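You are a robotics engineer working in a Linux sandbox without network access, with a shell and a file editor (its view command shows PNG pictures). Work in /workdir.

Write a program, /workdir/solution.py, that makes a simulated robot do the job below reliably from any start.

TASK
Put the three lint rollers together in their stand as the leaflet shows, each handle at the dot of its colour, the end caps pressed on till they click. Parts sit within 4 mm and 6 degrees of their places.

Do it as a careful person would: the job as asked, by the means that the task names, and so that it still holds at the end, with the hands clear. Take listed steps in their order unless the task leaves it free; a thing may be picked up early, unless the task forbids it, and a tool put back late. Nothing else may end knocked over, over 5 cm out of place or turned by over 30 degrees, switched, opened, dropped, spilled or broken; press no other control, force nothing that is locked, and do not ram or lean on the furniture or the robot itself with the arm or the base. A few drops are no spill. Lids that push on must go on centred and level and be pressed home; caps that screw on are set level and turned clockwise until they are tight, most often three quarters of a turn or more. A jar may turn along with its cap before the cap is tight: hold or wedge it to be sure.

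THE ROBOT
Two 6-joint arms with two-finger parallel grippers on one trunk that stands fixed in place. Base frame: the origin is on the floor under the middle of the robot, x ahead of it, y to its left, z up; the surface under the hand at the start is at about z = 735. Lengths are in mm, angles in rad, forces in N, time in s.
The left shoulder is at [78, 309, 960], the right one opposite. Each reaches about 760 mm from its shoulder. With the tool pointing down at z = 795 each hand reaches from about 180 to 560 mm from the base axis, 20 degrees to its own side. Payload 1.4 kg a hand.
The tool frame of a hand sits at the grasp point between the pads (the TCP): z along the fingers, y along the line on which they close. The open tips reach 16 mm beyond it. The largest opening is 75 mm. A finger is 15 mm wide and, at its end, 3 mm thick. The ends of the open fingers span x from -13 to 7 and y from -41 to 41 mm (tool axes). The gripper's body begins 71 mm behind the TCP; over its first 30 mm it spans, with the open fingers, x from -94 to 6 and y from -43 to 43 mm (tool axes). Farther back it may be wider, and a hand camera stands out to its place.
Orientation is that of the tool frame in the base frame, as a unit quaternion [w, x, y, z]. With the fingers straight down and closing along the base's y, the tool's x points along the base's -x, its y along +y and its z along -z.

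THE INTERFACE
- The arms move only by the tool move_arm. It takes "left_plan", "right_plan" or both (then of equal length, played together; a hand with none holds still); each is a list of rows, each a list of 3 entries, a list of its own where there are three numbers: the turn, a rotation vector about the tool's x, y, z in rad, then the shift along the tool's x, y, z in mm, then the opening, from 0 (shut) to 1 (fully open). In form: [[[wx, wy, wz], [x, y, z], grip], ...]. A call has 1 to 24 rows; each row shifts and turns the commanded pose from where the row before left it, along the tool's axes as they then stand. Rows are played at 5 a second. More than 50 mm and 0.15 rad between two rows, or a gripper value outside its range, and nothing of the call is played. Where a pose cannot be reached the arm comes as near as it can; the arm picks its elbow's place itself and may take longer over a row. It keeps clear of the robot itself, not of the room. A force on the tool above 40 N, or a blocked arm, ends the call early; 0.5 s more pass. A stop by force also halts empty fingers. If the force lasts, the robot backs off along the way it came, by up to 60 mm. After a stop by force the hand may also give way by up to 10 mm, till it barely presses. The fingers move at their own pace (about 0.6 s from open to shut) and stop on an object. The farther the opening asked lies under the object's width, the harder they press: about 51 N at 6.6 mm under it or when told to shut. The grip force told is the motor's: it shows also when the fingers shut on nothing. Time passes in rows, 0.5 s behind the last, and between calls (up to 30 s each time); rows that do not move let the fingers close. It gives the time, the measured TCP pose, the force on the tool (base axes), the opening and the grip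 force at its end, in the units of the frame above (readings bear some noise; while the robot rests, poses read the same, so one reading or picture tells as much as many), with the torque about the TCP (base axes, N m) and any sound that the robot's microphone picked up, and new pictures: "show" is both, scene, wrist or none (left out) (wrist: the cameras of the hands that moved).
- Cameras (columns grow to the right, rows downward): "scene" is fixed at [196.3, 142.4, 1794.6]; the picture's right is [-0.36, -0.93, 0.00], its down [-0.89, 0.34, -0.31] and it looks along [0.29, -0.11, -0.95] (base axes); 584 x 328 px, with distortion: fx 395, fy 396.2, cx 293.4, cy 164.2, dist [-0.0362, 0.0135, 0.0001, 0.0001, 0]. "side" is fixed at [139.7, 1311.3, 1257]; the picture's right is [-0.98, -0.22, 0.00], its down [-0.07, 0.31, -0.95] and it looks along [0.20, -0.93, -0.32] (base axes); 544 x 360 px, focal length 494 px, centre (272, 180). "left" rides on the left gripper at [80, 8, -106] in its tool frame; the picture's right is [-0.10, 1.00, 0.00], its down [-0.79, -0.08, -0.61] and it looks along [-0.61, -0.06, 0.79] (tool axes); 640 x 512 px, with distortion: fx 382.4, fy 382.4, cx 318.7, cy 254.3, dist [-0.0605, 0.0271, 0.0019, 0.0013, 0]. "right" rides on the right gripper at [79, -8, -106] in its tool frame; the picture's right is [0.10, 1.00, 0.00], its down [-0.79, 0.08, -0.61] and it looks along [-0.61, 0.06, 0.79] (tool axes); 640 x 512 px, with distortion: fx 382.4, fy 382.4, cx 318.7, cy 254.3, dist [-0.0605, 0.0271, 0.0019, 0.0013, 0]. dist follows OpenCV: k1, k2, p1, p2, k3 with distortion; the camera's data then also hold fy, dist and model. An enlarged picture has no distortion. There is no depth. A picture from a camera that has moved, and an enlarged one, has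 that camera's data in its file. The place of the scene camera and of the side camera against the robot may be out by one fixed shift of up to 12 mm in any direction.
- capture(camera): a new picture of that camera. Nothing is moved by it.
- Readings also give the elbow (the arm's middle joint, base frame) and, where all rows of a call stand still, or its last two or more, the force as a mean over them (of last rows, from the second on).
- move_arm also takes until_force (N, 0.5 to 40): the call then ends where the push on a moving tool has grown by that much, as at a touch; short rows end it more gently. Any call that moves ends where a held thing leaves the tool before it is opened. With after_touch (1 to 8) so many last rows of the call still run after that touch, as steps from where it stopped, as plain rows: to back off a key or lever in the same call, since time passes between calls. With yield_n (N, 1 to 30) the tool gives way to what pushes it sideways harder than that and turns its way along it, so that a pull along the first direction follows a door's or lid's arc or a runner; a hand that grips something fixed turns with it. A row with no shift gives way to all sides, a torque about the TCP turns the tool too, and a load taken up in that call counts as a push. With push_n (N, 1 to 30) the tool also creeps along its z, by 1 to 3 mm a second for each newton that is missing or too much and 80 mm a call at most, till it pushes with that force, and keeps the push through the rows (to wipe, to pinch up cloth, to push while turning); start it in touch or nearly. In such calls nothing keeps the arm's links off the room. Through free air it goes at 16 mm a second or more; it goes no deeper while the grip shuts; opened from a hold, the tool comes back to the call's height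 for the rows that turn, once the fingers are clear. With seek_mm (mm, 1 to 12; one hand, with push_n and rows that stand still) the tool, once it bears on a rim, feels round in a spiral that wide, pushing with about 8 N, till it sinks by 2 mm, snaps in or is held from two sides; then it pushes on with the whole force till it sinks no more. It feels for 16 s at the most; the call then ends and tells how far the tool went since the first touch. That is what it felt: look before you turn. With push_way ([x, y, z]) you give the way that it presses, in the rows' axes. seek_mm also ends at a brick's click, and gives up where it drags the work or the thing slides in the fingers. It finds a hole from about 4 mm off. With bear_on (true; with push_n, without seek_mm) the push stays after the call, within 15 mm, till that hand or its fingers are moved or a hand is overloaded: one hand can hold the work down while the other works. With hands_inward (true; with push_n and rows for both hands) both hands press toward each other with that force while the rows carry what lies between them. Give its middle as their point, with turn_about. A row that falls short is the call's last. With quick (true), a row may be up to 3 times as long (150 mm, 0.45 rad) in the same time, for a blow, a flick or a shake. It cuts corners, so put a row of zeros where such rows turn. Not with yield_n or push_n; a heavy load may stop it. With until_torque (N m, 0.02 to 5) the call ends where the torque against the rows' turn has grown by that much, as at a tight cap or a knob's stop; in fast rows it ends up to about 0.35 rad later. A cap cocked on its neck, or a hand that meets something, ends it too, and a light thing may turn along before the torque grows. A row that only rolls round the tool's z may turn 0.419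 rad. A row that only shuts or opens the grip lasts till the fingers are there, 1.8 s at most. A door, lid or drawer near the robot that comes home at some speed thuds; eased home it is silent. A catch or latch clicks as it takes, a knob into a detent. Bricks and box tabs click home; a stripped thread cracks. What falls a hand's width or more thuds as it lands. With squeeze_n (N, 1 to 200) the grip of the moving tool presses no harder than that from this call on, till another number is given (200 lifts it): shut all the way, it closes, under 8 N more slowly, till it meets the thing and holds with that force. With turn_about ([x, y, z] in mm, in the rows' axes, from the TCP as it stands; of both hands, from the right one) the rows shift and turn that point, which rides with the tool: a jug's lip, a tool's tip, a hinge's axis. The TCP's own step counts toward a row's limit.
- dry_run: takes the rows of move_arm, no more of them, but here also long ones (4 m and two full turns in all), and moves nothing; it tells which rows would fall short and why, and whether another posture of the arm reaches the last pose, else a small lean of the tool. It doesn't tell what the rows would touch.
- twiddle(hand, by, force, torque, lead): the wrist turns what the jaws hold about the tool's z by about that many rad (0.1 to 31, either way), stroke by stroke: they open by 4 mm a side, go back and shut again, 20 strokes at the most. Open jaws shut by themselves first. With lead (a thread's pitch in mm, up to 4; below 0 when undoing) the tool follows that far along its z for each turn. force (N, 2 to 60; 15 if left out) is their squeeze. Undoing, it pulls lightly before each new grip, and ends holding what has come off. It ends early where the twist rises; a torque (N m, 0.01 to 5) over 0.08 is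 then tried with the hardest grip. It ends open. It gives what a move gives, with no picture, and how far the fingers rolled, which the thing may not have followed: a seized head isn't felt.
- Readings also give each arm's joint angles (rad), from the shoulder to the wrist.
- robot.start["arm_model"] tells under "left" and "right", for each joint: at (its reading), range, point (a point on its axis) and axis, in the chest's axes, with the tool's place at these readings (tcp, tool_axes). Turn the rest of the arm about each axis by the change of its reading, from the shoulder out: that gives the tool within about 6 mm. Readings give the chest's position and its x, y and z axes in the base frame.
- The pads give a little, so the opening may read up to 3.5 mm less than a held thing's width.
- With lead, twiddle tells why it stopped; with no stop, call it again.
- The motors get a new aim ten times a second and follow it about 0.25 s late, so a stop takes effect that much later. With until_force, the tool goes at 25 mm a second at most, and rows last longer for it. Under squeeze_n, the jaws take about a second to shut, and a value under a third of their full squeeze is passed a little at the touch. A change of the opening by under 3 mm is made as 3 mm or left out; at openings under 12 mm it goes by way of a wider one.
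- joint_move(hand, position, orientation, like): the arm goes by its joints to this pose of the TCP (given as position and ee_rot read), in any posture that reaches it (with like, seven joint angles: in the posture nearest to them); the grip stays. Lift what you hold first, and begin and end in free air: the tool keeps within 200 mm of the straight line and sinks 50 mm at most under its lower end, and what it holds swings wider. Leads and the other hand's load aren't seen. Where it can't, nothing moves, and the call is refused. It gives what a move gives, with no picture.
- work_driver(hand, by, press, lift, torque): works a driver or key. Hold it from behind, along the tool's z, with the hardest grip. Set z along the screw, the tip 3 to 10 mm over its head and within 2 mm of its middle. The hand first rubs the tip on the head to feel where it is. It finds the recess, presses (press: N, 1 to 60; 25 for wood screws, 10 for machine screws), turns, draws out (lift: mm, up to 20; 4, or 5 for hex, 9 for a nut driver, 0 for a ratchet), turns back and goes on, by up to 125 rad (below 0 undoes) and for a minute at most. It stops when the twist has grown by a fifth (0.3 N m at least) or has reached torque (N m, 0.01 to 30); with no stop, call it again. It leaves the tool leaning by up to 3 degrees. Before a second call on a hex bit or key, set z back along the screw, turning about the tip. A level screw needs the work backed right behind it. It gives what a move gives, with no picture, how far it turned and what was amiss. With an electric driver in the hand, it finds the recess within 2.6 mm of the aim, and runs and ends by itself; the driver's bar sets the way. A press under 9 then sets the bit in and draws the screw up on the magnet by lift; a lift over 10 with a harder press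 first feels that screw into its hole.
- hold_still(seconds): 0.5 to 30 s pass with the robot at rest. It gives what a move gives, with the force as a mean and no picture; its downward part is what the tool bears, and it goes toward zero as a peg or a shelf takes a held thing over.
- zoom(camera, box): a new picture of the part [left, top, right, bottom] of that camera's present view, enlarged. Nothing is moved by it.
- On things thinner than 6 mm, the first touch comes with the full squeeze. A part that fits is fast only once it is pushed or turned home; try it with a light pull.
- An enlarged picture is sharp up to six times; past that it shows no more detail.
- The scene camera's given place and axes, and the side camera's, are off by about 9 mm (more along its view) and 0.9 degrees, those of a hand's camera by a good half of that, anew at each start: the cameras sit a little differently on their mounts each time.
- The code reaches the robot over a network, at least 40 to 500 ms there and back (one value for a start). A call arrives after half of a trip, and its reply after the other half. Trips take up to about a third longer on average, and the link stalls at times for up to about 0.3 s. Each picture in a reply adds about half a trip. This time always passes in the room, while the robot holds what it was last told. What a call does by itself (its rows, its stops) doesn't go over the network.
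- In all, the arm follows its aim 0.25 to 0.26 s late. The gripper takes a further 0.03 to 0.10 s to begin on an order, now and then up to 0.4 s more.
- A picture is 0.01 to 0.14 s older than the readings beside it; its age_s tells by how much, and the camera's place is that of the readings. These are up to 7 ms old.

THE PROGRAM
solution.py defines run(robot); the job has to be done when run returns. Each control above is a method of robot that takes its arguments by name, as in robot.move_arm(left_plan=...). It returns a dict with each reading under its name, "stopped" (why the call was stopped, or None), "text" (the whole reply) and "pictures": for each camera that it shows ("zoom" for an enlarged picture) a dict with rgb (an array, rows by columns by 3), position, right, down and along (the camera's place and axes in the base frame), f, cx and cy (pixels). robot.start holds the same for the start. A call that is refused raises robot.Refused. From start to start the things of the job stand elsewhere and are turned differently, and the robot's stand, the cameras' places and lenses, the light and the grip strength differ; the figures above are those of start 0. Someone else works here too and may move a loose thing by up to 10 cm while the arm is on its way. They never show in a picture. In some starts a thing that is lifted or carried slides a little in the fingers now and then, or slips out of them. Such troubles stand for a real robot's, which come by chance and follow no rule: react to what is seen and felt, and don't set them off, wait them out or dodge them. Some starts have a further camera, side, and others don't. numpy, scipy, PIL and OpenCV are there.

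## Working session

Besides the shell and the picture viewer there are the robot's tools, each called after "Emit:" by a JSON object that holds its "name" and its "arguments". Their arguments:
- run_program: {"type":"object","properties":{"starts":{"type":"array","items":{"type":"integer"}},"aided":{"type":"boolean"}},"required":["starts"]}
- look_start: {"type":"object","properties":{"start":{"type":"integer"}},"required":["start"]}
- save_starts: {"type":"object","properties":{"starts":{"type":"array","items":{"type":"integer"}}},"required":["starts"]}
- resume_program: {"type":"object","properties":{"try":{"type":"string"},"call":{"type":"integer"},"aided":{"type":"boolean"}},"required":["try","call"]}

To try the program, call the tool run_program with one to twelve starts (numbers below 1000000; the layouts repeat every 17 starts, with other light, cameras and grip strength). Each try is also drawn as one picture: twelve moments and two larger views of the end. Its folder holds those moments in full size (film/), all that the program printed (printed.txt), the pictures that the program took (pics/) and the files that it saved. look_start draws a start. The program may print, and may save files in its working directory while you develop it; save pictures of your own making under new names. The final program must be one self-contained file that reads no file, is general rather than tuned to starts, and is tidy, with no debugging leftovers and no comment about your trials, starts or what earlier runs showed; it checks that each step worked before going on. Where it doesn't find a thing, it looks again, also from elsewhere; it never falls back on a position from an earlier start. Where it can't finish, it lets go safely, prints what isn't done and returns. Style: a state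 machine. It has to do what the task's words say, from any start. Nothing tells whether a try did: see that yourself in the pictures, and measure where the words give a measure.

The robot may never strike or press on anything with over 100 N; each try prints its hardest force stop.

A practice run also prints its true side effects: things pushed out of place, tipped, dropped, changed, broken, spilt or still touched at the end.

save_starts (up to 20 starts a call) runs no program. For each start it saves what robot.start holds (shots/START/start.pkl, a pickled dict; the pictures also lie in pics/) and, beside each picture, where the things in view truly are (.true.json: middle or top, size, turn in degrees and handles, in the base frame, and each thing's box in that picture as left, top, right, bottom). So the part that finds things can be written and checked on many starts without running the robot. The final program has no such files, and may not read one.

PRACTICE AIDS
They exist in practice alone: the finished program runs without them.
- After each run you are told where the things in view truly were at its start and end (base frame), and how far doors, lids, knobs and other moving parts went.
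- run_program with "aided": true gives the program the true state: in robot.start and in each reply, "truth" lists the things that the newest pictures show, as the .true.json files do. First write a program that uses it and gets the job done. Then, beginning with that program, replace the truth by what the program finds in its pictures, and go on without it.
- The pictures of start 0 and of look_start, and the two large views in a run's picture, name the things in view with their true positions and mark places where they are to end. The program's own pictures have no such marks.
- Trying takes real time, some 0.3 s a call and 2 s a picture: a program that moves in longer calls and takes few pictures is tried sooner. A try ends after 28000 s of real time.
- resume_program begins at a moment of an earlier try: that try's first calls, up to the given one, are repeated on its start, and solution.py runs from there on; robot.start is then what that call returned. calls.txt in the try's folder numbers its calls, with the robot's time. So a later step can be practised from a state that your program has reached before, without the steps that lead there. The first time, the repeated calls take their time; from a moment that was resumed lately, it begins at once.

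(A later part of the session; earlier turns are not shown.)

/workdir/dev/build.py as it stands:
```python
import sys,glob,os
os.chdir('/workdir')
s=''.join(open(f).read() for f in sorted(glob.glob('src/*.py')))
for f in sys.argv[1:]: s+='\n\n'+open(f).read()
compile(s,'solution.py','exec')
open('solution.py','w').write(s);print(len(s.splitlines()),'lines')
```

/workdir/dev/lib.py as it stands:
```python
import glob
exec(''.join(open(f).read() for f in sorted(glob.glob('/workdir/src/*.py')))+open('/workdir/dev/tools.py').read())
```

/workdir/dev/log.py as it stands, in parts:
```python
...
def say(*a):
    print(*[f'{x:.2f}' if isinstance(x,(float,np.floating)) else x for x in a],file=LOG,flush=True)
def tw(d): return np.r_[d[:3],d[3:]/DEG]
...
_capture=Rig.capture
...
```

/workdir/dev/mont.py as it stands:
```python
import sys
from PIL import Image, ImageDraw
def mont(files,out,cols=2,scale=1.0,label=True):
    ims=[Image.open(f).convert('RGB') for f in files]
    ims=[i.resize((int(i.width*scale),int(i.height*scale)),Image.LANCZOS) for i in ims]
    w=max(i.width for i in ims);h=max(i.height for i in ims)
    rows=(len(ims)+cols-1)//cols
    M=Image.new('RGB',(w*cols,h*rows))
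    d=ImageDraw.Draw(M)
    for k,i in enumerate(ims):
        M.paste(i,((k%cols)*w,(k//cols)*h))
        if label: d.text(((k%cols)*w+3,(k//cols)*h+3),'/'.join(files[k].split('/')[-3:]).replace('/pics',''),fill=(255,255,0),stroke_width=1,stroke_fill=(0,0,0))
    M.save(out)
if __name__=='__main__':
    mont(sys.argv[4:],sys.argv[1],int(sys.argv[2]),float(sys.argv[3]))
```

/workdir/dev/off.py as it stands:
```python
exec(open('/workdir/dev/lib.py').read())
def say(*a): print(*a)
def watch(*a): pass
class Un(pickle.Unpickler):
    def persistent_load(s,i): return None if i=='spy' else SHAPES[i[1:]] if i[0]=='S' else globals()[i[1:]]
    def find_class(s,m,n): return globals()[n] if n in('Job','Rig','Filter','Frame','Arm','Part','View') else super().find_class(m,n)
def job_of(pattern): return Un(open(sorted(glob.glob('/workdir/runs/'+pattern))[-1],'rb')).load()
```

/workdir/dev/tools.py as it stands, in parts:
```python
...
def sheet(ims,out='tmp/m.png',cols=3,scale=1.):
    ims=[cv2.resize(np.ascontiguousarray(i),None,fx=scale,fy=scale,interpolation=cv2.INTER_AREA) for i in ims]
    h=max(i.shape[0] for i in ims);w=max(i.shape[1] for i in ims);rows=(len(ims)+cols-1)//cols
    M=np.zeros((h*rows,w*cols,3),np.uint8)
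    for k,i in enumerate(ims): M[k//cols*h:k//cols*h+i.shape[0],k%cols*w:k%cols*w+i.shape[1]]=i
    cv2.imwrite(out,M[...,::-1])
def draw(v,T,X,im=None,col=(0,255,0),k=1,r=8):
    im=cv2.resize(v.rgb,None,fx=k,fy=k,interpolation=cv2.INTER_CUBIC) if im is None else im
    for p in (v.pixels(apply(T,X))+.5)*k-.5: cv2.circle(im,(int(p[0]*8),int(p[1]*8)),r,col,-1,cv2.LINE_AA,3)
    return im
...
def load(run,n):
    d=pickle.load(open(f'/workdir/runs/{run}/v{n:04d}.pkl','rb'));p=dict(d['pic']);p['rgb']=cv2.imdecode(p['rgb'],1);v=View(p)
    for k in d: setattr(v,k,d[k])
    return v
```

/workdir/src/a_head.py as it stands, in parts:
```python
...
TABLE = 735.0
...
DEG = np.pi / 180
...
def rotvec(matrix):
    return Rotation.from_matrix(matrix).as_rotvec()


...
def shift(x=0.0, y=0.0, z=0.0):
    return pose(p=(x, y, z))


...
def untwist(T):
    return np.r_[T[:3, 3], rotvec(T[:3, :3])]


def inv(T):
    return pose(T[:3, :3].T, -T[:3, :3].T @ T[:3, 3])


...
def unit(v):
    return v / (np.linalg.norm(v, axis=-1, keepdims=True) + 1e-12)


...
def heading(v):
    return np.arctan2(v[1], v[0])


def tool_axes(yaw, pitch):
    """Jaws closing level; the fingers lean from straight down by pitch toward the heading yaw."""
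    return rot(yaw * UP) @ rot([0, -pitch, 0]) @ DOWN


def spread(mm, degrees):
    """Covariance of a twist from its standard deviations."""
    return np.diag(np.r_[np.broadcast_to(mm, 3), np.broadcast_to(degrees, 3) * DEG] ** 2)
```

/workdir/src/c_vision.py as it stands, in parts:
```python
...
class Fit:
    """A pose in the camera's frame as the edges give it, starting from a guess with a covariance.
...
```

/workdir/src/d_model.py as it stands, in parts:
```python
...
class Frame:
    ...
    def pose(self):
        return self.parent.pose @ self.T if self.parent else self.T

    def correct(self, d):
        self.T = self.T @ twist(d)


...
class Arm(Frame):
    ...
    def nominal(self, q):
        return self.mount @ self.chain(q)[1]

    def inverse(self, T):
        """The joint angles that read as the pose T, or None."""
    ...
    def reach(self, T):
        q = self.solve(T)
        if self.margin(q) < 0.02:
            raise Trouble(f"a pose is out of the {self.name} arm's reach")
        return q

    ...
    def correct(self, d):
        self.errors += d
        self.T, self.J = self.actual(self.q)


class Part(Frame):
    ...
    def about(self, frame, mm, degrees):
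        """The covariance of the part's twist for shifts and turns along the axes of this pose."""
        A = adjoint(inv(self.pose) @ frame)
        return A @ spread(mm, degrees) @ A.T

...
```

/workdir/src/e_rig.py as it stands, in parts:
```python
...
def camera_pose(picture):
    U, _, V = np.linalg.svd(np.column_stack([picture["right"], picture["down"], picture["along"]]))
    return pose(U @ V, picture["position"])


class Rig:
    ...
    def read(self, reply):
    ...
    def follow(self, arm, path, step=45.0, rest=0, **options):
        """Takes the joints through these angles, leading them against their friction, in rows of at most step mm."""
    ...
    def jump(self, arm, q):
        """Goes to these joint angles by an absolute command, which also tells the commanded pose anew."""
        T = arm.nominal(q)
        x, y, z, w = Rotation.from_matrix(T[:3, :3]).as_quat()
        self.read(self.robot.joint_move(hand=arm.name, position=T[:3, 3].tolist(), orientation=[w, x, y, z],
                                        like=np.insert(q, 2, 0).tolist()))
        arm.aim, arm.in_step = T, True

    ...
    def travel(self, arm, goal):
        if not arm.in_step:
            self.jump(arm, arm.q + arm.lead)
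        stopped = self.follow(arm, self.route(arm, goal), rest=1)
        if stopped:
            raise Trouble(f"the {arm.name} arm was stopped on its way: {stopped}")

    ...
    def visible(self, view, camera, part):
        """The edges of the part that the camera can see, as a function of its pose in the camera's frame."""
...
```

```bash
cd /workdir/runs/017_start0; sed -n '/^#285/,/^#301/p' dev.txt | tr -s ' ' | cut -c1-200; python3 ../../dev/mont.py ../../tmp/m.png 3 0.9 v0287.jpg v0289.jpg v0291.jpg v0159.jpg v0161.jpg v0162.jpg 2>/dev/null || (ls v01[56]*.jpg; python3 ../../dev/mont.py ../../tmp/m.png 3 0.9 v0287.jpg v0289.jpg v0291.jpg v0156.jpg v0158.jpg v0160.jpg)
```

```text
#285 t390.0 INSERT refill2 l [379. -48. 820.] p24 o 35.90 g 12.20 F [ 0.8 -1.6 -1.6] | in hand [ 0.2 -0.2 1.6] a25 tilt 0.6
 v287 spool2 True [48 1.00 u1.00 s1] [ 1.3 0. -0.3 0.1 0. 0.1]
 v287 refill2 True [98 0.82 u0.63 s1] [ 0. 0. -0. 0.1 -0.1 -1. ]
 v289 stand0 True [3 0.08 u0.04 s0] [41 0.93 u0.34 s9] [ -8. -11.8 0.6 0.1 0.1 0.4]
 v289 spool2 True [56 1.00 u1.00 s52] [53 0.95 u0.74 s21] [ 4. 3.7 4. -0.9 0.7 -0.5]
 v289 refill2 True [98 0.85 u0.44 s3] [ 0. -0.2 0.1 -0.1 -0.1 1.4]
 v291 stand0 True [6 0.15 u0.06 s1] [25 0.89 u0.75 s7] [ 6.7 9.9 -0.7 0.3 -0.1 -0.2]
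 v291 spool2 True [48 0.83 u0.39 s27] [44 0.88 u0.21 s12] [-2.5 -0.9 -5.4 1.3 -0.8 -0. ]
 v291 refill2 True [97 0.83 u0.53 s2] [ 0. -0.1 0.1 -0.1 -0. 0.2]
 #297 move_arm None | left hand out of reach, approached as far as the arm can: row 1 (row 1: joint 4 at its end (1 is at the shoulder); short by 8.0 mm and 0.017 rad)
 settle False 10 [10.5 -4.7 6.3] -> [ 4.9 -4.2 31.4]
#301 t414.1 watch l [547. 153. 986.] p23 o 35.60 g 12.60 F [-1.3 -0.1 0. ] | in hand [ 0.2 -0.3 1.5] a25 tilt 3.8 off [ 4.9 -4.2] h191.4
v0150.jpg
v0153.jpg
v0156.jpg
v0158.jpg
v0160.jpg
v0162.jpg
```

View /workdir/tmp/m.png

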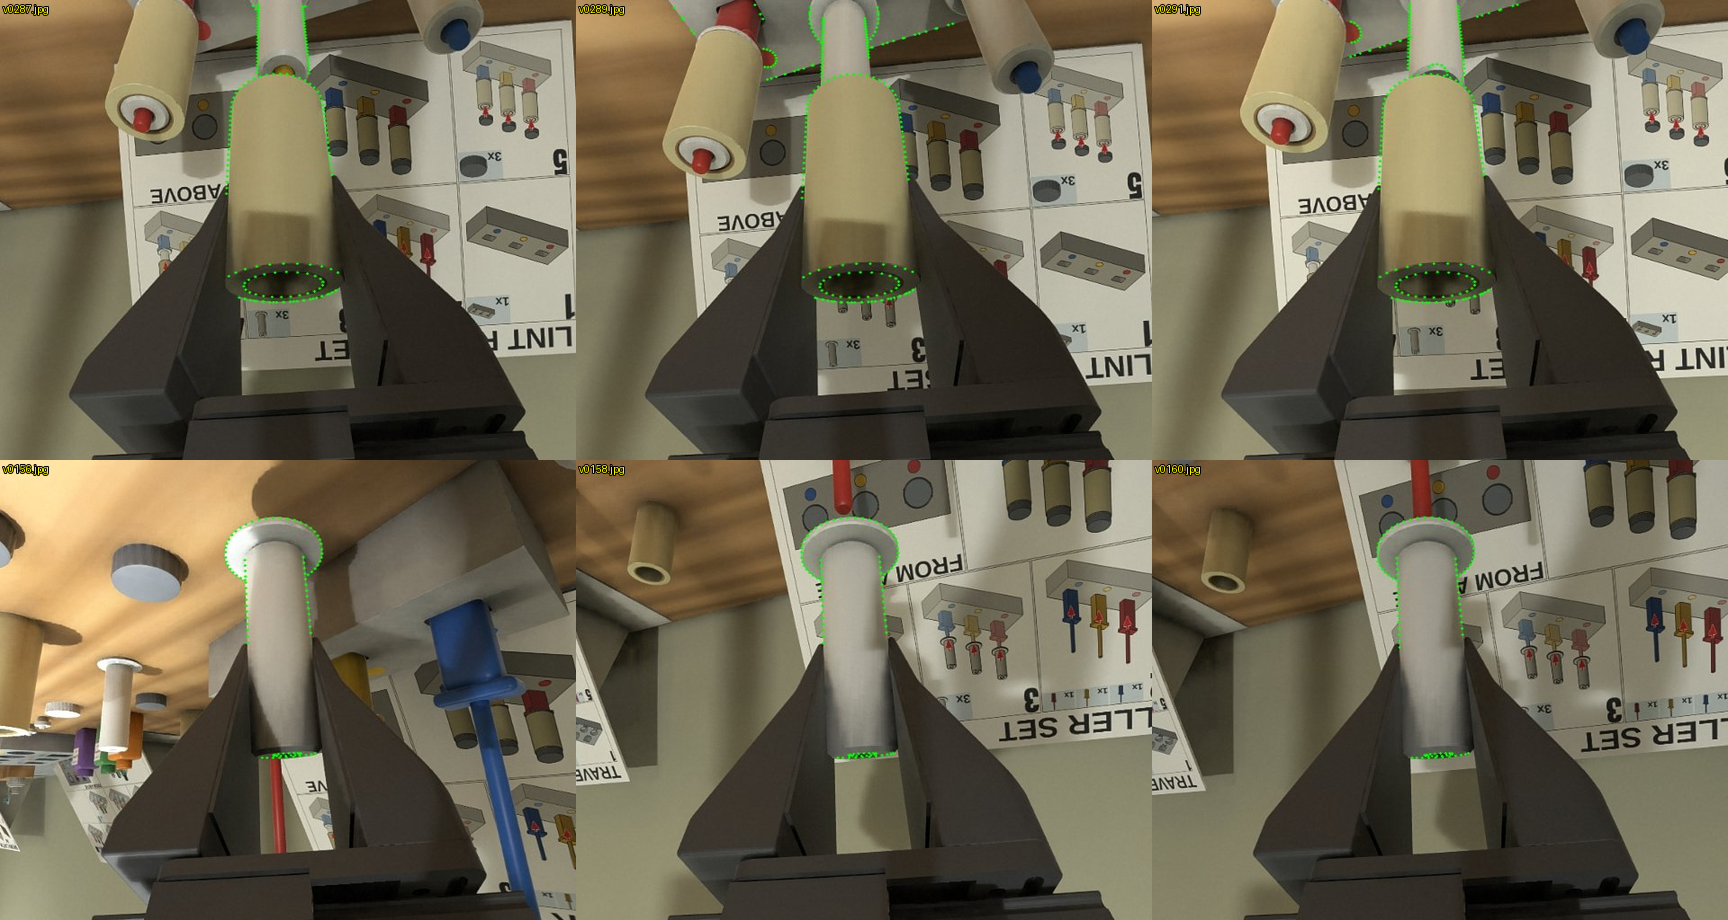

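```bash
cd /workdir; cat > tmp/t3.py <<'EOF'
exec(open('dev/off.py').read())
j=job_of('017*/job0285*');a=j.arm;st=pickle.load(open('runs/017_start0/first.pkl','rb'))
M=inv(a.nominal(np.delete(st['left_joint angles'],2)))@camera_pose(st['pictures']['left'])
for n in (285,287,289,291,306):
    v=load('017_start0',n);T=camera_pose(v.pic)@inv(M);print(n,T[:3,3],np.degrees(np.arccos(-T[2,2])),a.inverse(T)/DEG,{k:v.pic[k] for k in v.pic if k in('age_s',)})
print(list(v.pic))
EOF
python3 tmp/t3.py; sed -n 286,293p runs/017_start0/calls.txt; ls runs/017_start0/pics | tail -3; cat runs/017_start0/pics/$(ls runs/017_start0/pics | grep left.json | tail -1)
```

```text
285 [371.37 -61.04 819.97] 22.11588999930283 [50.35 42.12 84.06 32.83 97.11 14.86] {'age_s': 0.024}
287 [534.52 132.19 973.96] 21.20005216572209 [20.52 50.74 32.75 76.61 97.46 16.52] {'age_s': 0.03}
289 [534.28 137.21 957.87] 20.69091018300468 [20.05 48.44 40.71 71.51 97.5  16.  ] {'age_s': 0.05}
291 [544.3  130.44 957.68] 20.856439371311886 [20.11 53.75 30.98 75.46 96.66 15.87] {'age_s': 0.021}
306 [543.24 128.37 987.16] 26.316007353790447 [20.41 45.09 41.1  68.33 96.81 16.  ] {'age_s': 0.033}
['position', 'right', 'down', 'along', 'f', 'cx', 'cy', 'fy', 'dist', 'model', 'age_s', 'rgb']
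286 393.7 s move_arm
287 393.8 s capture
288 395.2 s move_arm
289 395.3 s capture
290 396.9 s move_arm
291 397.0 s capture
292 399.8 s move_arm
293 402.1 s move_arm
501_zoom.png
503_zoom.json
503_zoom.png
{"position": [407.7, 144.7, 1007.8], "right": [0.1202, 0.9893, 0.0832], "down": [0.3208, -0.1179, 0.9398], "along": [0.9395, -0.0863, -0.3316], "f": 382.4, "cx": 318.7, "cy": 254.3, "fy": 382.4, "dist": [-0.0605, 0.0271, 0.0019, 0.0013, 0], "model": "radial", "age_s": 0.035}
```

```bash
cd /workdir; cat > dev/x6.py <<'EOF'
def experiment(job):
    r=job.rig;a=r.arms[0];st=job.stand
    R=tool_axes(heading(st.middle-a.mount[:3,3]),22*DEG)
    T=pose(R,st.middle-R@(a.camera.T[:3,3]+400*unit(np.array([-.47,0,1]))))
    q0=a.reach(T);r.travel(a,q0)
    def res():
        v=_capture(r,'left');f=Fit(v,r.visible(v,a.camera,st),inv(a.camera.pose)@st.pose,st.about(a.pose@shift(z=-200),3,1.5)+spread(2,.5))
        if not f.good: return np.full(6,np.nan)
        return tw(untwist(inv(a.pose)@st.pose@inv(f.T)@inv(a.camera.T)))
    for j,amp,n,k in ((3,16,8,4),(4,6,3,3),(0,4,2,3),(5,6,2,5),(2,6,2,4),(1,6,2,4)):
        ds=np.r_[np.linspace(0,amp,n//2+1)[1:],np.linspace(amp,-amp,n+1)[1:],np.linspace(-amp,amp,n+1)[1:]];out=[]
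        for d in ds:
            q=q0.copy();q[j]+=d*DEG;r.follow(a,[q],step=15,rest=1);e=res();out.append(f'{d:.0f}(p{np.degrees(np.arccos(-a.pose[2,2])):.0f}):{e[k]:.2f}' if j==3 else f'{d:.0f}:{e[k]:.2f}')
        say(j,' '.join(out))
EOF
echo /workdir/runs/016_start0/job0026_choose.pkl > tmp/resume; python3 dev/build.py dev/log.py dev/x6.py
```

```text
1529 lines
```

Emit:
{"name": "resume_program", "arguments": {"try": "016_start0", "call": 26, "aided": true}}

```text
start 0: the program ran to its end; ended at 108 s after 95 calls; force stops 0; side effects: none; picture: runs/018_start0/film.png
truly, at the start (base frame, mm): roller stand middle [540.0, 132.0, 758.0], turned 100.0 degrees; red roller handle middle [515.0, 408.0, 744.0], turned -90.0 degrees; roller spool middle [437.0, 156.0, 774.0], turned 160.0 degrees; sticky refill middle [397.0, -49.0, 772.0], turned -113.0 degrees; yellow roller handle middle [511.0, 469.0, 744.0], turned -86.0 degrees; roller spool middle [403.0, 247.0, 774.0], turned 26.0 degrees; sticky refill middle [356.0, -175.0, 772.0], turned -139.0 degrees; blue roller handle middle [489.0, 329.0, 744.0], turned -80.0 degrees; roller spool middle [485.0, -71.0, 774.0], turned 125.0 degrees; sticky refill middle [651.0, -181.0, 772.0], turned 52.0 degrees; roller end cap middle [428.0, 74.0, 741.0], turned -88.0 degrees; roller end cap middle [356.0, 47.0, 741.0], turned 1.0 degrees; roller end cap middle [562.0, -148.0, 741.0], turned 170.0 degrees; pot lid middle [425.0, -250.0, 740.0], turned -90.0 degrees; bottle cap middle [425.0, -320.0, 747.0], turned -90.0 degrees; pot lid middle [500.0, -250.0, 740.0], turned -90.0 degrees
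truly, at the end (base frame, mm): roller stand middle [540.0, 132.0, 758.0], turned 100.0 degrees; red roller handle middle [515.0, 408.0, 744.0], turned -90.0 degrees; roller spool middle [437.0, 156.0, 774.0], turned 160.0 degrees; sticky refill middle [397.0, -49.0, 772.0], turned -113.0 degrees; yellow roller handle middle [511.0, 469.0, 744.0], turned -86.0 degrees; roller spool middle [403.0, 247.0, 774.0], turned 26.0 degrees; sticky refill middle [356.0, -175.0, 772.0], turned -139.0 degrees; blue roller handle middle [489.0, 329.0, 744.0], turned -80.0 degrees; roller spool middle [485.0, -71.0, 774.0], turned 125.0 degrees; sticky refill middle [651.0, -181.0, 772.0], turned 52.0 degrees; roller end cap middle [428.0, 74.0, 741.0], turned -88.0 degrees; roller end cap middle [356.0, 47.0, 741.0], turned 1.0 degrees; roller end cap middle [562.0, -148.0, 741.0], turned 170.0 degrees; toothbrush handle middle [410.0, -610.0, 770.0], turned -90.0 degrees; lip balm middle [405.0, -680.0, 766.0], turned -90.0 degrees; night cream pot middle [405.0, -463.0, 750.0], turned -90.0 degrees
```

```bash
cd /workdir; cat $(ls -d runs/* | tail -1)/dev.txt
```

```text
3 4(p18):-0.05 8(p15):-0.04 12(p10):-0.14 16(p6):-0.24 12(p9):-0.05 8(p14):-0.04 4(p17):-0.05 0(p22):0.03 -4(p25):0.04 -8(p30):0.23 -12(p33):0.08 -16(p37):0.13 -12(p34):0.12 -8(p31):0.08 -4(p26):-0.02 0(p22):-0.05 4(p18):-0.10 8(p15):-0.12 12(p10):-0.18 16(p7):-0.18
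4 6:0.15 2:-0.02 -2:-0.09 -6:-0.20 -2:0.07 2:0.17 6:-0.06
0 4:-0.25 0:-0.16 -4:-0.13 0:-0.10 4:-0.04
5 6:0.22 0:0.14 -6:0.17 0:0.07 6:0.16
2 6:0.03 0:-0.01 -6:0.10 0:-0.05 6:0.01
1 6:-0.09 0:0.01 -6:0.06 0:-0.08 6:-0.09
END real 64.01
```

```bash
cd /workdir; cat > tmp/t3.py <<'EOF'
exec(open('dev/off.py').read())
j=job_of('017*/job0285*');a=j.arm;r=j.rig;st=pickle.load(open('runs/017_start0/first.pkl','rb'))
M=inv(a.nominal(np.delete(st['left_joint angles'],2)))@camera_pose(st['pictures']['left'])
ims=[]
for n in (287,289,291):
    v=load('017_start0',n);a.q=a.inverse(camera_pose(v.pic)@inv(M));a.correct(0);im=None
    for p in [j.stand]+sum(j.rollers,[]):
        T=inv(a.camera.pose)@p.pose;im=draw(v,T,r.visible(v,a.camera,p)(T)[0],im)
    ims.append(im[:260])
sheet(ims,cols=3)
EOF
python3 tmp/t3.py
```

```text
(no output)
```

View /workdir/tmp/m.png

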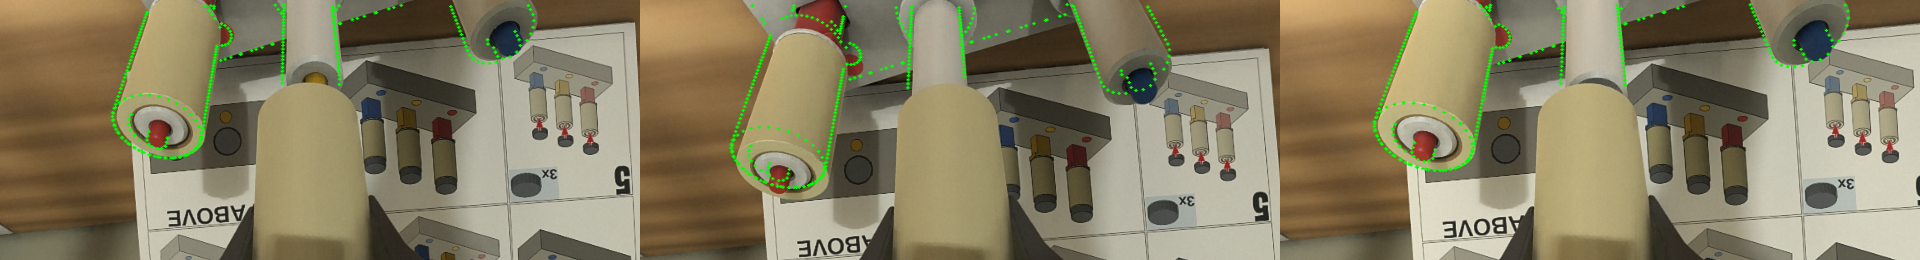

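```bash
cd /workdir; cat > dev/x6.py <<'EOF'
def experiment(job):
    r=job.rig;a=r.arms[0];a.grip=0
    for P,yaw,p in (((345,400),20,30),((345,400),50,40)):
        T=pose(tool_axes(yaw*DEG,p*DEG),(*P,TABLE+45));r.travel(a,a.reach(T));r.jump(a,a.q)
        for d in (25,35,45,60,75,90,60,35,0):
            s=r.follow(a,[a.reach(shift(z=-d)@T)],step=8,rest=3);L=r.robot.last
            w=np.r_[L['left_mean force'],L['left_wrist_torque']];N=a.nominal(a.q)
            J=np.array([np.r_[(a.nominal(a.q+e)-N)[:3,3]/1000,rotvec(a.nominal(a.q+e)[:3,:3]@N[:3,:3].T)] for e in 1e-4*np.eye(6)])*1e4
            dq=a.inverse(a.aim)-a.q;say(d,s,'z',a.pose[2,3],'w',w,'dq',dq/DEG,'tau',J@w,'K',np.round(-J@w/dq))
EOF
python3 dev/build.py dev/log.py dev/x6.py
```

```text
1524 lines
```

Emit:
{"name": "resume_program", "arguments": {"try": "016_start0", "call": 26, "aided": true}}

```text
start 0: the program ran to its end; ended at 38 s after 5 calls; force stops 2, the hardest at 47 N; side effects: none; picture: runs/019_start0/film.png
truly, at the start (base frame, mm): roller stand middle [540.0, 132.0, 758.0], turned 100.0 degrees; red roller handle middle [515.0, 408.0, 744.0], turned -90.0 degrees; roller spool middle [437.0, 156.0, 774.0], turned 160.0 degrees; sticky refill middle [397.0, -49.0, 772.0], turned -113.0 degrees; yellow roller handle middle [511.0, 469.0, 744.0], turned -86.0 degrees; roller spool middle [403.0, 247.0, 774.0], turned 26.0 degrees; sticky refill middle [356.0, -175.0, 772.0], turned -139.0 degrees; blue roller handle middle [489.0, 329.0, 744.0], turned -80.0 degrees; roller spool middle [485.0, -71.0, 774.0], turned 125.0 degrees; sticky refill middle [651.0, -181.0, 772.0], turned 52.0 degrees; roller end cap middle [428.0, 74.0, 741.0], turned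 -88.0 degrees; roller end cap middle [356.0, 47.0, 741.0], turned 1.0 degrees; roller end cap middle [562.0, -148.0, 741.0], turned 170.0 degrees; pot lid middle [425.0, -250.0, 740.0], turned -90.0 degrees; bottle cap middle [425.0, -320.0, 747.0], turned -90.0 degrees; pot lid middle [500.0, -250.0, 740.0], turned -90.0 degrees
truly, at the end (base frame, mm): roller stand middle [540.0, 132.0, 758.0], turned 100.0 degrees; red roller handle middle [515.0, 408.0, 744.0], turned -90.0 degrees; roller spool middle [437.0, 156.0, 774.0], turned 160.0 degrees; sticky refill middle [397.0, -49.0, 772.0], turned -113.0 degrees; yellow roller handle middle [511.0, 469.0, 744.0], turned -86.0 degrees; roller spool middle [403.0, 247.0, 774.0], turned 26.0 degrees; sticky refill middle [356.0, -175.0, 772.0], turned -139.0 degrees; blue roller handle middle [489.0, 329.0, 744.0], turned -80.0 degrees; roller spool middle [485.0, -71.0, 774.0], turned 125.0 degrees; sticky refill middle [651.0, -181.0, 772.0], turned 52.0 degrees; roller end cap middle [428.0, 74.0, 741.0], turned -88.0 degrees; roller end cap middle [356.0, 47.0, 741.0], turned 1.0 degrees; roller end cap middle [562.0, -148.0, 741.0], turned 170.0 degrees; toothbrush handle middle [410.0, -610.0, 770.0], turned -90.0 degrees; lip balm middle [405.0, -680.0, 766.0], turned -90.0 degrees; night cream pot middle [405.0, -463.0, 750.0], turned -90.0 degrees
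solution.py:1524: RuntimeWarning: divide by zero encountered in divide
  dq=a.inverse(a.aim)-a.q;say(d,s,'z',a.pose[2,3],'w',w,'dq',dq/DEG,'tau',J@w,'K',np.round(-J@w/dq))
```

```bash
cd /workdir; cat $(ls -d runs/* | tail -1)/dev.txt | tr -s ' '
```

```text
 #29 move_arm stopped in row 6 (left hand): the force on the tool passed its limit at 40 N (the readings are from after the stop); the commanded pose is now the measured one | stops so far: 1, the hardest at 40 N stopped in row 6 (left hand): the force on the tool passed its limit at 40 N (the readings are from after the stop); the commanded pose is now the measured one
25 stopped in row 6 (left hand): the force on the tool passed its limit at 40 N (the readings are from after the stop); the commanded pose is now the measured one z 755.08 w [-8.32 -1.25 24.07 -0.02 0.01 0. ] dq [ 0. 0. 0. -0. 0. 0.] tau [-0.32 -4.64 -0.3 0.52 0.37 -0.1 ] K [5.73e+15 2.79e+16 6.65e+14 7.56e+14 -inf 1.37e+15]
 #30 move_arm None | stops so far: 1, the hardest at 40 N
35 None z 754.39 w [-12.3 -3.05 31.14 -0.12 0.06 -0.02] dq [-0.06 4.09 0.16 -3.93 -0.45 0.44] tau [-0.11 -5.54 0.56 1.11 0.3 -0.1 ] K [-107. 78. -202. 16. 38. 13.]
 #31 move_arm stopped in row 5 (left hand): the force on the tool passed its limit at 47 N (the readings are from after the stop); the commanded pose is now the measured one | stops so far: 2, the hardest at 47 N stopped in row 5 (left hand): the force on the tool passed its limit at 47 N (the readings are from after the stop); the commanded pose is now the measured one
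Traceback (most recent call last):
 File "solution.py", line 1508, in run
 if 'experiment' in globals(): experiment(JOB)
 ~~~~~~~~~~^^^^^
 File "solution.py", line 1522, in experiment
 w=np.r_[L['left_mean force'],L['left_wrist_torque']];N=a.nominal(a.q)
 ~^^^^^^^^^^^^^^^^^^^
KeyError: 'left_mean force'

END real 4.11
```

```bash
cd /workdir/runs/019_start0; cat calls.txt | tail -7; ls film; python3 - <<'EOF'
from PIL import Image
im=Image.open('film.png');print(im.size)
EOF
```

```text
25 28.5 s capture
26 28.7 s capture
27 32.5 s move_arm
28 33.3 s joint_move
29 35.0 s move_arm
30 36.7 s move_arm
31 38.2 s move_arm
00_28s.png
01_28s.png
02_28s.png
03_35s.png
04_35s.png
05_35s.png
06_35s.png
07_35s.png
08_35s.png
09_38s.png
10_38s.png
11_38s.png
(1280, 1000)
```

View /workdir/runs/019_start0/film.png

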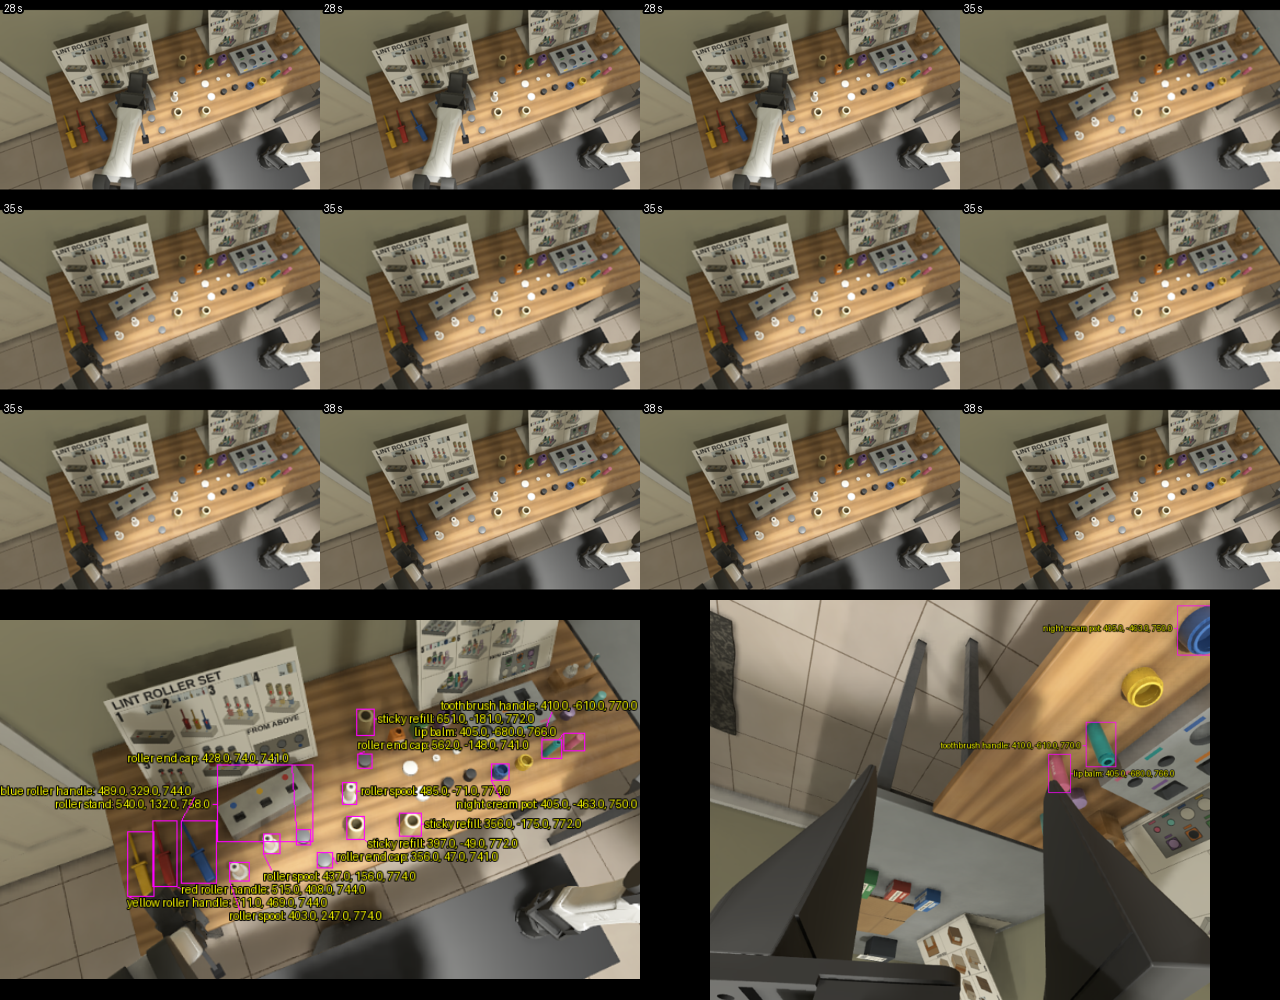

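```bash
cd /workdir; ls; ls dev src runs | head -100; wc -l src/*.py dev/*.py; cat src/a_head.py src/b_shapes.py
```

```text
dev
pics
runs
shots
solution.py
src
start0
tmp
dev:
base0.py
build.py
calfit.py
dims.py
fake.py
ffit.py
k0.py
kfit.py
kin0.py
lib.py
log.py
lst.py
m1.py
mont.py
off.py
show.py
show.sh
tools.py
vis0.py
x1.py
x2.py
x3.py
x4.py
x5.py
x6.py

runs:
002_start0
003_start0
004_start2
004_start25
004_start9
005_start2
006_start0
007_start0
008_start0
009_start0
010_start0
011_start0
012_start0
013_start0
014_start0
015_start0
016_start0
017_start0
018_start0
019_start0

src:
a_head.py
b_shapes.py
c_vision.py
d_model.py
e_rig.py
f_job.py
    93 src/a_head.py
   188 src/b_shapes.py
   179 src/c_vision.py
   222 src/d_model.py
   311 src/e_rig.py
   390 src/f_job.py
    44 dev/base0.py
     6 dev/build.py
   163 dev/calfit.py
    30 dev/dims.py
     8 dev/fake.py
   206 dev/ffit.py
    28 dev/k0.py
   178 dev/kfit.py
    45 dev/kin0.py
     2 dev/lib.py
   128 dev/log.py
    14 dev/lst.py
    16 dev/m1.py
    15 dev/mont.py
     7 dev/off.py
     7 dev/show.py
    25 dev/tools.py
    64 dev/vis0.py
    15 dev/x1.py
    38 dev/x2.py
    34 dev/x3.py
    19 dev/x4.py
    17 dev/x5.py
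     9 dev/x6.py
  2501 total
"""Puts three lint rollers together in their stand: handles, spools, refills, end caps.

Every part is found and followed by fitting its known shape to the edges in the pictures.
One Kalman filter holds the places of the parts and the errors of the arms and cameras.
Lengths are in mm; poses are 4 x 4 matrices; a twist is (shift, rotation vector).
"""
import collections
import functools
import itertools

import cv2
import numpy as np
from scipy.linalg import block_diag, eigvalsh
from scipy.spatial import ConvexHull
from scipy.spatial.transform import Rotation

TABLE = 735.0
AREA = ((160, 830), (-340, 660))
OPEN = 75.0
STEPS = ("handle", "spool", "refill", "cap")
UP = np.array([0.0, 0.0, 1.0])
DOWN = np.diag([-1.0, 1.0, -1.0])
DEG = np.pi / 180
RNG = np.random.default_rng(0)


# ---------------------------------------------------------------- geometry

def rot(vector):
    return cv2.Rodrigues(np.asarray(vector, float))[0]


def rotvec(matrix):
    return Rotation.from_matrix(matrix).as_rotvec()


def pose(R=np.eye(3), p=(0, 0, 0)):
    T = np.eye(4)
    T[:3, :3], T[:3, 3] = R, p
    return T


def shift(x=0.0, y=0.0, z=0.0):
    return pose(p=(x, y, z))


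def twist(d):
    return pose(rot(d[3:]), d[:3])


def untwist(T):
    return np.r_[T[:3, 3], rotvec(T[:3, :3])]


def inv(T):
    return pose(T[:3, :3].T, -T[:3, :3].T @ T[:3, 3])


def apply(T, X):
    return np.asarray(X, float) @ T[:3, :3].T + T[:3, 3]


def adjoint(T):
    R = T[:3, :3]
    return np.block([[R, np.cross(T[:3, 3], R.T).T], [np.zeros((3, 3)), R]])


def unit(v):
    return v / (np.linalg.norm(v, axis=-1, keepdims=True) + 1e-12)


def angle_between(a, b):
    return np.arccos(np.clip(unit(a) @ unit(b), -1, 1))


def turn_onto(a, b):
    """The shortest rotation that takes direction a to direction b."""
    return rot(unit(np.cross(a, b)) * angle_between(a, b))


def heading(v):
    return np.arctan2(v[1], v[0])


def tool_axes(yaw, pitch):
    """Jaws closing level; the fingers lean from straight down by pitch toward the heading yaw."""
    return rot(yaw * UP) @ rot([0, -pitch, 0]) @ DOWN


def spread(mm, degrees):
    """Covariance of a twist from its standard deviations."""
    return np.diag(np.r_[np.broadcast_to(mm, 3), np.broadcast_to(degrees, 3) * DEG] ** 2)


# ---------------------------------------------------------------- shapes

class Solid:
    """A convex piece."""

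    def __init__(self, points):
        hull = ConvexHull(points)
        self.points = np.asarray(points, float)[hull.vertices]
        self.planes = hull.equations[np.unique(hull.equations.round(4), axis=0, return_index=True)[1]]
        self.centre = self.points.mean(0)
        self.radius = np.linalg.norm(self.points - self.centre, axis=1).max()

    def gap(self, X):
        """How near the nearest of these points is, up to 50 mm."""
        X = X[((X - self.centre) ** 2).sum(1) < (self.radius + 50) ** 2]
        return (X @ self.planes[:, :3].T + self.planes[:, 3]).max(1).min(initial=50)

    def hides(self, X, eye, margin):
        """Which points the piece, grown by margin, hides from the eye."""
        hidden = np.zeros(len(X), bool)
        near = np.linalg.norm(np.cross(unit(X - eye), self.centre - eye), axis=1) < self.radius + abs(margin)
        if near.any():
            a = X[near] @ self.planes[:, :3].T + self.planes[:, 3] - margin
            b = self.planes[:, :3] @ eye + self.planes[:, 3] - margin
            t = a / (a - b + 1e-12)
            enter = np.where(a > 0, t, 0).max(1)
            leave = np.where(b > 0, t, 1).min(1)
            hidden[near] = (enter < leave) & ~((a > 0) & (b > 0)).any(1)
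        return hidden

    def outline(self, eye, step):
        """Points and directions along the silhouette."""
        rays = (self.points - eye) @ turn_onto(UP, self.centre - eye + 1e-3)
        flat = (1000 * rays[:, :2] / np.maximum(rays[:, 2:], 1)).astype(np.float32)
        corners = self.points[cv2.convexHull(flat, returnPoints=False)[:, 0]]
        return polyline(np.vstack([corners, corners[:1]]), step)


class Shape:
    """Convex pieces, and further edges (rims, marks) that lie on them."""

    def __init__(self, solids, marks=(), step=2.5):
        self.solids = [Solid(points) for points in solids]
        self.marks, self.step = list(marks), step
        self.points = np.vstack([solid.points for solid in self.solids])
        self.centre = (self.points.min(0) + self.points.max(0)) / 2

    def cloud(self):
        """Points spread over the surface."""
        gap = max(5.0, min(self.step, 10))
        clouds = []
        for solid in self.solids:
            spans = zip(solid.points.min(0), solid.points.max(0))
            grid = box(*(np.linspace(low, high, 2 + int((high - low) / gap)) for low, high in spans))
            depth = grid @ solid.planes[:, :3].T + solid.planes[:, 3]
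            near = np.abs(depth.max(1)) < gap / 2
            clouds.append((grid - solid.planes[depth.argmax(1), :3] * depth.max(1)[:, None])[near])
        return np.vstack(clouds)

    def edges(self, eye):
        lines = [solid.outline(eye, self.step) for solid in self.solids] + self.marks
        X, D = (np.vstack(column) for column in zip(*lines))
        seen = ~self.hides(X, eye, -0.15)
        return X[seen], D[seen]

    def hides(self, X, eye, margin):
        return np.any([solid.hides(X, eye, margin) for solid in self.solids], 0)

    def gap(self, X):
        return min(solid.gap(X) for solid in self.solids)


def polyline(corners, step):
    corners = np.asarray(corners, float)
    legs = np.diff(corners, axis=0)
    run = np.r_[0, np.cumsum(np.linalg.norm(legs, axis=1))]
    count = max(2, int(run[-1] / step))
    at = (np.arange(count) + 0.5) * run[-1] / count
    leg = np.searchsorted(run, at) - 1
    return corners[leg] + unit(legs[leg]) * (at - run[leg])[:, None], unit(legs[leg])


def circle(radius, z, count=40, x=0.0, y=0.0):
    a = np.arange(count) * 2 * np.pi / count
    return np.column_stack([x + radius * np.cos(a), y + radius * np.sin(a), np.full(count, float(z))])


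def rim(radius, z, count=24, x=0.0, y=0.0):
    """A level ring, run the same way round as an outline; a hole's has a negative radius and runs the other way."""
    return circle(abs(radius), z, count, x, y), np.cross(circle(np.sign(radius), 0, count), UP)


def lathe(*profile):
    return np.vstack([circle(radius, z) for radius, z in profile])


def box(x, y, z):
    return np.array(list(itertools.product(x, y, z)), float)


def rounded_box(half_x, half_y, low, high, radius):
    ball = np.vstack([circle(radius * np.cos(a), radius * np.sin(a), 16) for a in np.linspace(-1, 1, 9) * np.pi / 2])
    core = box((radius - half_x, half_x - radius), (radius - half_y, half_y - radius), (low + radius, high - radius))
    return (core[:, None] + ball).reshape(-1, 3)


def rectangle(x, y, z, half_x, half_y, gap, step):
    """The four sides of a level rectangle, less a gap at each corner; a hole's has a negative half_x."""
    corners = np.array([(1, 1, 0), (1, -1, 0), (-1, -1, 0), (-1, 1, 0), (1, 1, 0)]) * (half_x, half_y, 0) + (x, y, z)
    return [polyline([a + gap * unit(b - a), b - gap * unit(b - a)], step) for a, b in zip(corners, corners[1:])]


# Each part's frame lies in the middle of its underside as it stands in the finished roller.
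STAND_TOP, SOCKET_XS, SOCKET_Y, DOT_Y = 46.0, (-72.0, 0.0, 72.0), 8.0, -24.7
HANDLE_LENGTH, COLLAR_TOP = 170.0, 82.0
SPOOL_HEIGHT, FLANGE_TOP, REFILL_HEIGHT, CAP_HEIGHT = 79.0, 3.0, 75.0, 13.0


def stand_shape():
    marks = rectangle(0, 0, STAND_TOP, 110, 42.1, 1, 8)
    for x in SOCKET_XS:
        marks += rectangle(x, SOCKET_Y, STAND_TOP, -13.7, 9.7, 3, 3) + [rim(7.8, STAND_TOP, 20, x, DOT_Y)]
    return Shape([box((-110, 110), (-42.1, 42.1), (0, STAND_TOP))], marks, 12)


def handle_shape(hx=12.8, hy=9, r=5, c0=75.5, c1=81.8, cr=2.9, rod=4, ch=.8, cy=9):
    return Shape([rounded_box(hx, hy, 0, c0 + r, r), rounded_box(18, cy, c0, c1, cr),
                  lathe((rod, c1 - 1), (rod, HANDLE_LENGTH - ch), (rod - ch, HANDLE_LENGTH))])


def spool_shape(fl=2.6, r=11.5, ch=1.2, b=4.5, R=18.9):
    return Shape([lathe((R, 0), (R, fl)), lathe((r, fl - 1), (r, SPOOL_HEIGHT - ch), (r - ch, SPOOL_HEIGHT))],
                 [rim(-b, SPOOL_HEIGHT, 16)])


def refill_shape(R=19, b=12.3, ch=.3):
    return Shape([lathe((R - ch, 0), (R, ch), (R, REFILL_HEIGHT - ch), (R - ch, REFILL_HEIGHT))],
                 [rim(R - ch, REFILL_HEIGHT, 32), rim(-b, REFILL_HEIGHT)])


def cap_shape(R=17.85, h=13, ch=.3):
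    return Shape([lathe((R - ch, 0), (R, ch), (R, h - ch), (R - ch, h))], [rim(R - ch, h, 32)])


def leaflet_shape():
    return Shape([np.vstack([box((-75, -71), (-210, 210), [0]), box((73, 77), (-210, 210), [263])])], step=12)


SHAPES = {"stand": stand_shape(), "leaflet": leaflet_shape(), "handle": handle_shape(), "spool": spool_shape(),
          "refill": refill_shape(), "cap": cap_shape()}
ROUND = ("spool", "refill", "cap")

# How each kind may rest on the table, and the turns (degrees) at which it is searched for.
LYING = np.array([[0.0, 0, 1], [1, 0, 0], [0, 1, 0]])
RESTS = {"stand": [(np.eye(4), np.arange(0, 360, 6))], "leaflet": [(np.eye(4), (-6, -3, 0, 3, 6))],
         "handle": [(pose(LYING, (-85, 0, 9)), np.arange(0, 360, 7.5))],
         "spool": [(np.eye(4), [0])], "refill": [(np.eye(4), [0])], "cap": [(np.eye(4), [0])]}
SEARCH_DOUBT = {"stand": (3, 3), "leaflet": (8, 2), "handle": (3, 3), "spool": (3, 0), "refill": (3, 0), "cap": (3, 0)}
SWATCHES = {"stand": box(SOCKET_XS, [DOT_Y], [STAND_TOP]), "handle": box([0], [0], (25, 40, 55))}


@functools.lru_cache(None)
def hand_shape(opening, whole=True):
    """Both fingers with their slides, and for the whole hand the rack, wrist and camera, in the tool frame."""
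    solids = []
    for s in (-1, 1):
        def section(z, far, thick):
            return box((far, 6), s * (opening / 2 + np.array([0, thick])), [z])
        solids += [np.vstack([section(16, -5, 3), section(-10, -28.5, 7.8)]),
                   np.vstack([section(-10, -28.5, 7.8), section(-33, -50, 19)]),
                   np.vstack([section(-33, -50, 19), section(-46, -94, 27), section(-54, -94, 27)])]
    if whole:
        solids += [box((-94, 6), (-43, 43), (-101, -54)), box((-94, 6), (-50, 50), (-210, -101)),
                   box((6, 98), (-24, 24), (-126, -88))]
    return Shape(solids)


def finger_edges(opening):
    """The edges of the open fingers that the hand's own camera sees against the background."""
    lines = []
    for s in (-1, 1):
        for corners, step in (([(-30.3, 0.8, -12), (-7.8, -0.1, 13)], 2.4), ([(5.7, 0.3, 16), (5.7, 1.1, 16)], 0.2),
                              ([(6, 3.3, 14), (6, 5.8, 0), (6, 7.1, -8), (6, 9.6, -16), (6, 13.1, -24)], 2.0)):
            X, D = polyline((np.array(corners) + (0, opening / 2, 0)) * (1, s, 1), step)
            lines.append((X, s * D))
    return tuple(np.vstack(column) for column in zip(*lines))
```

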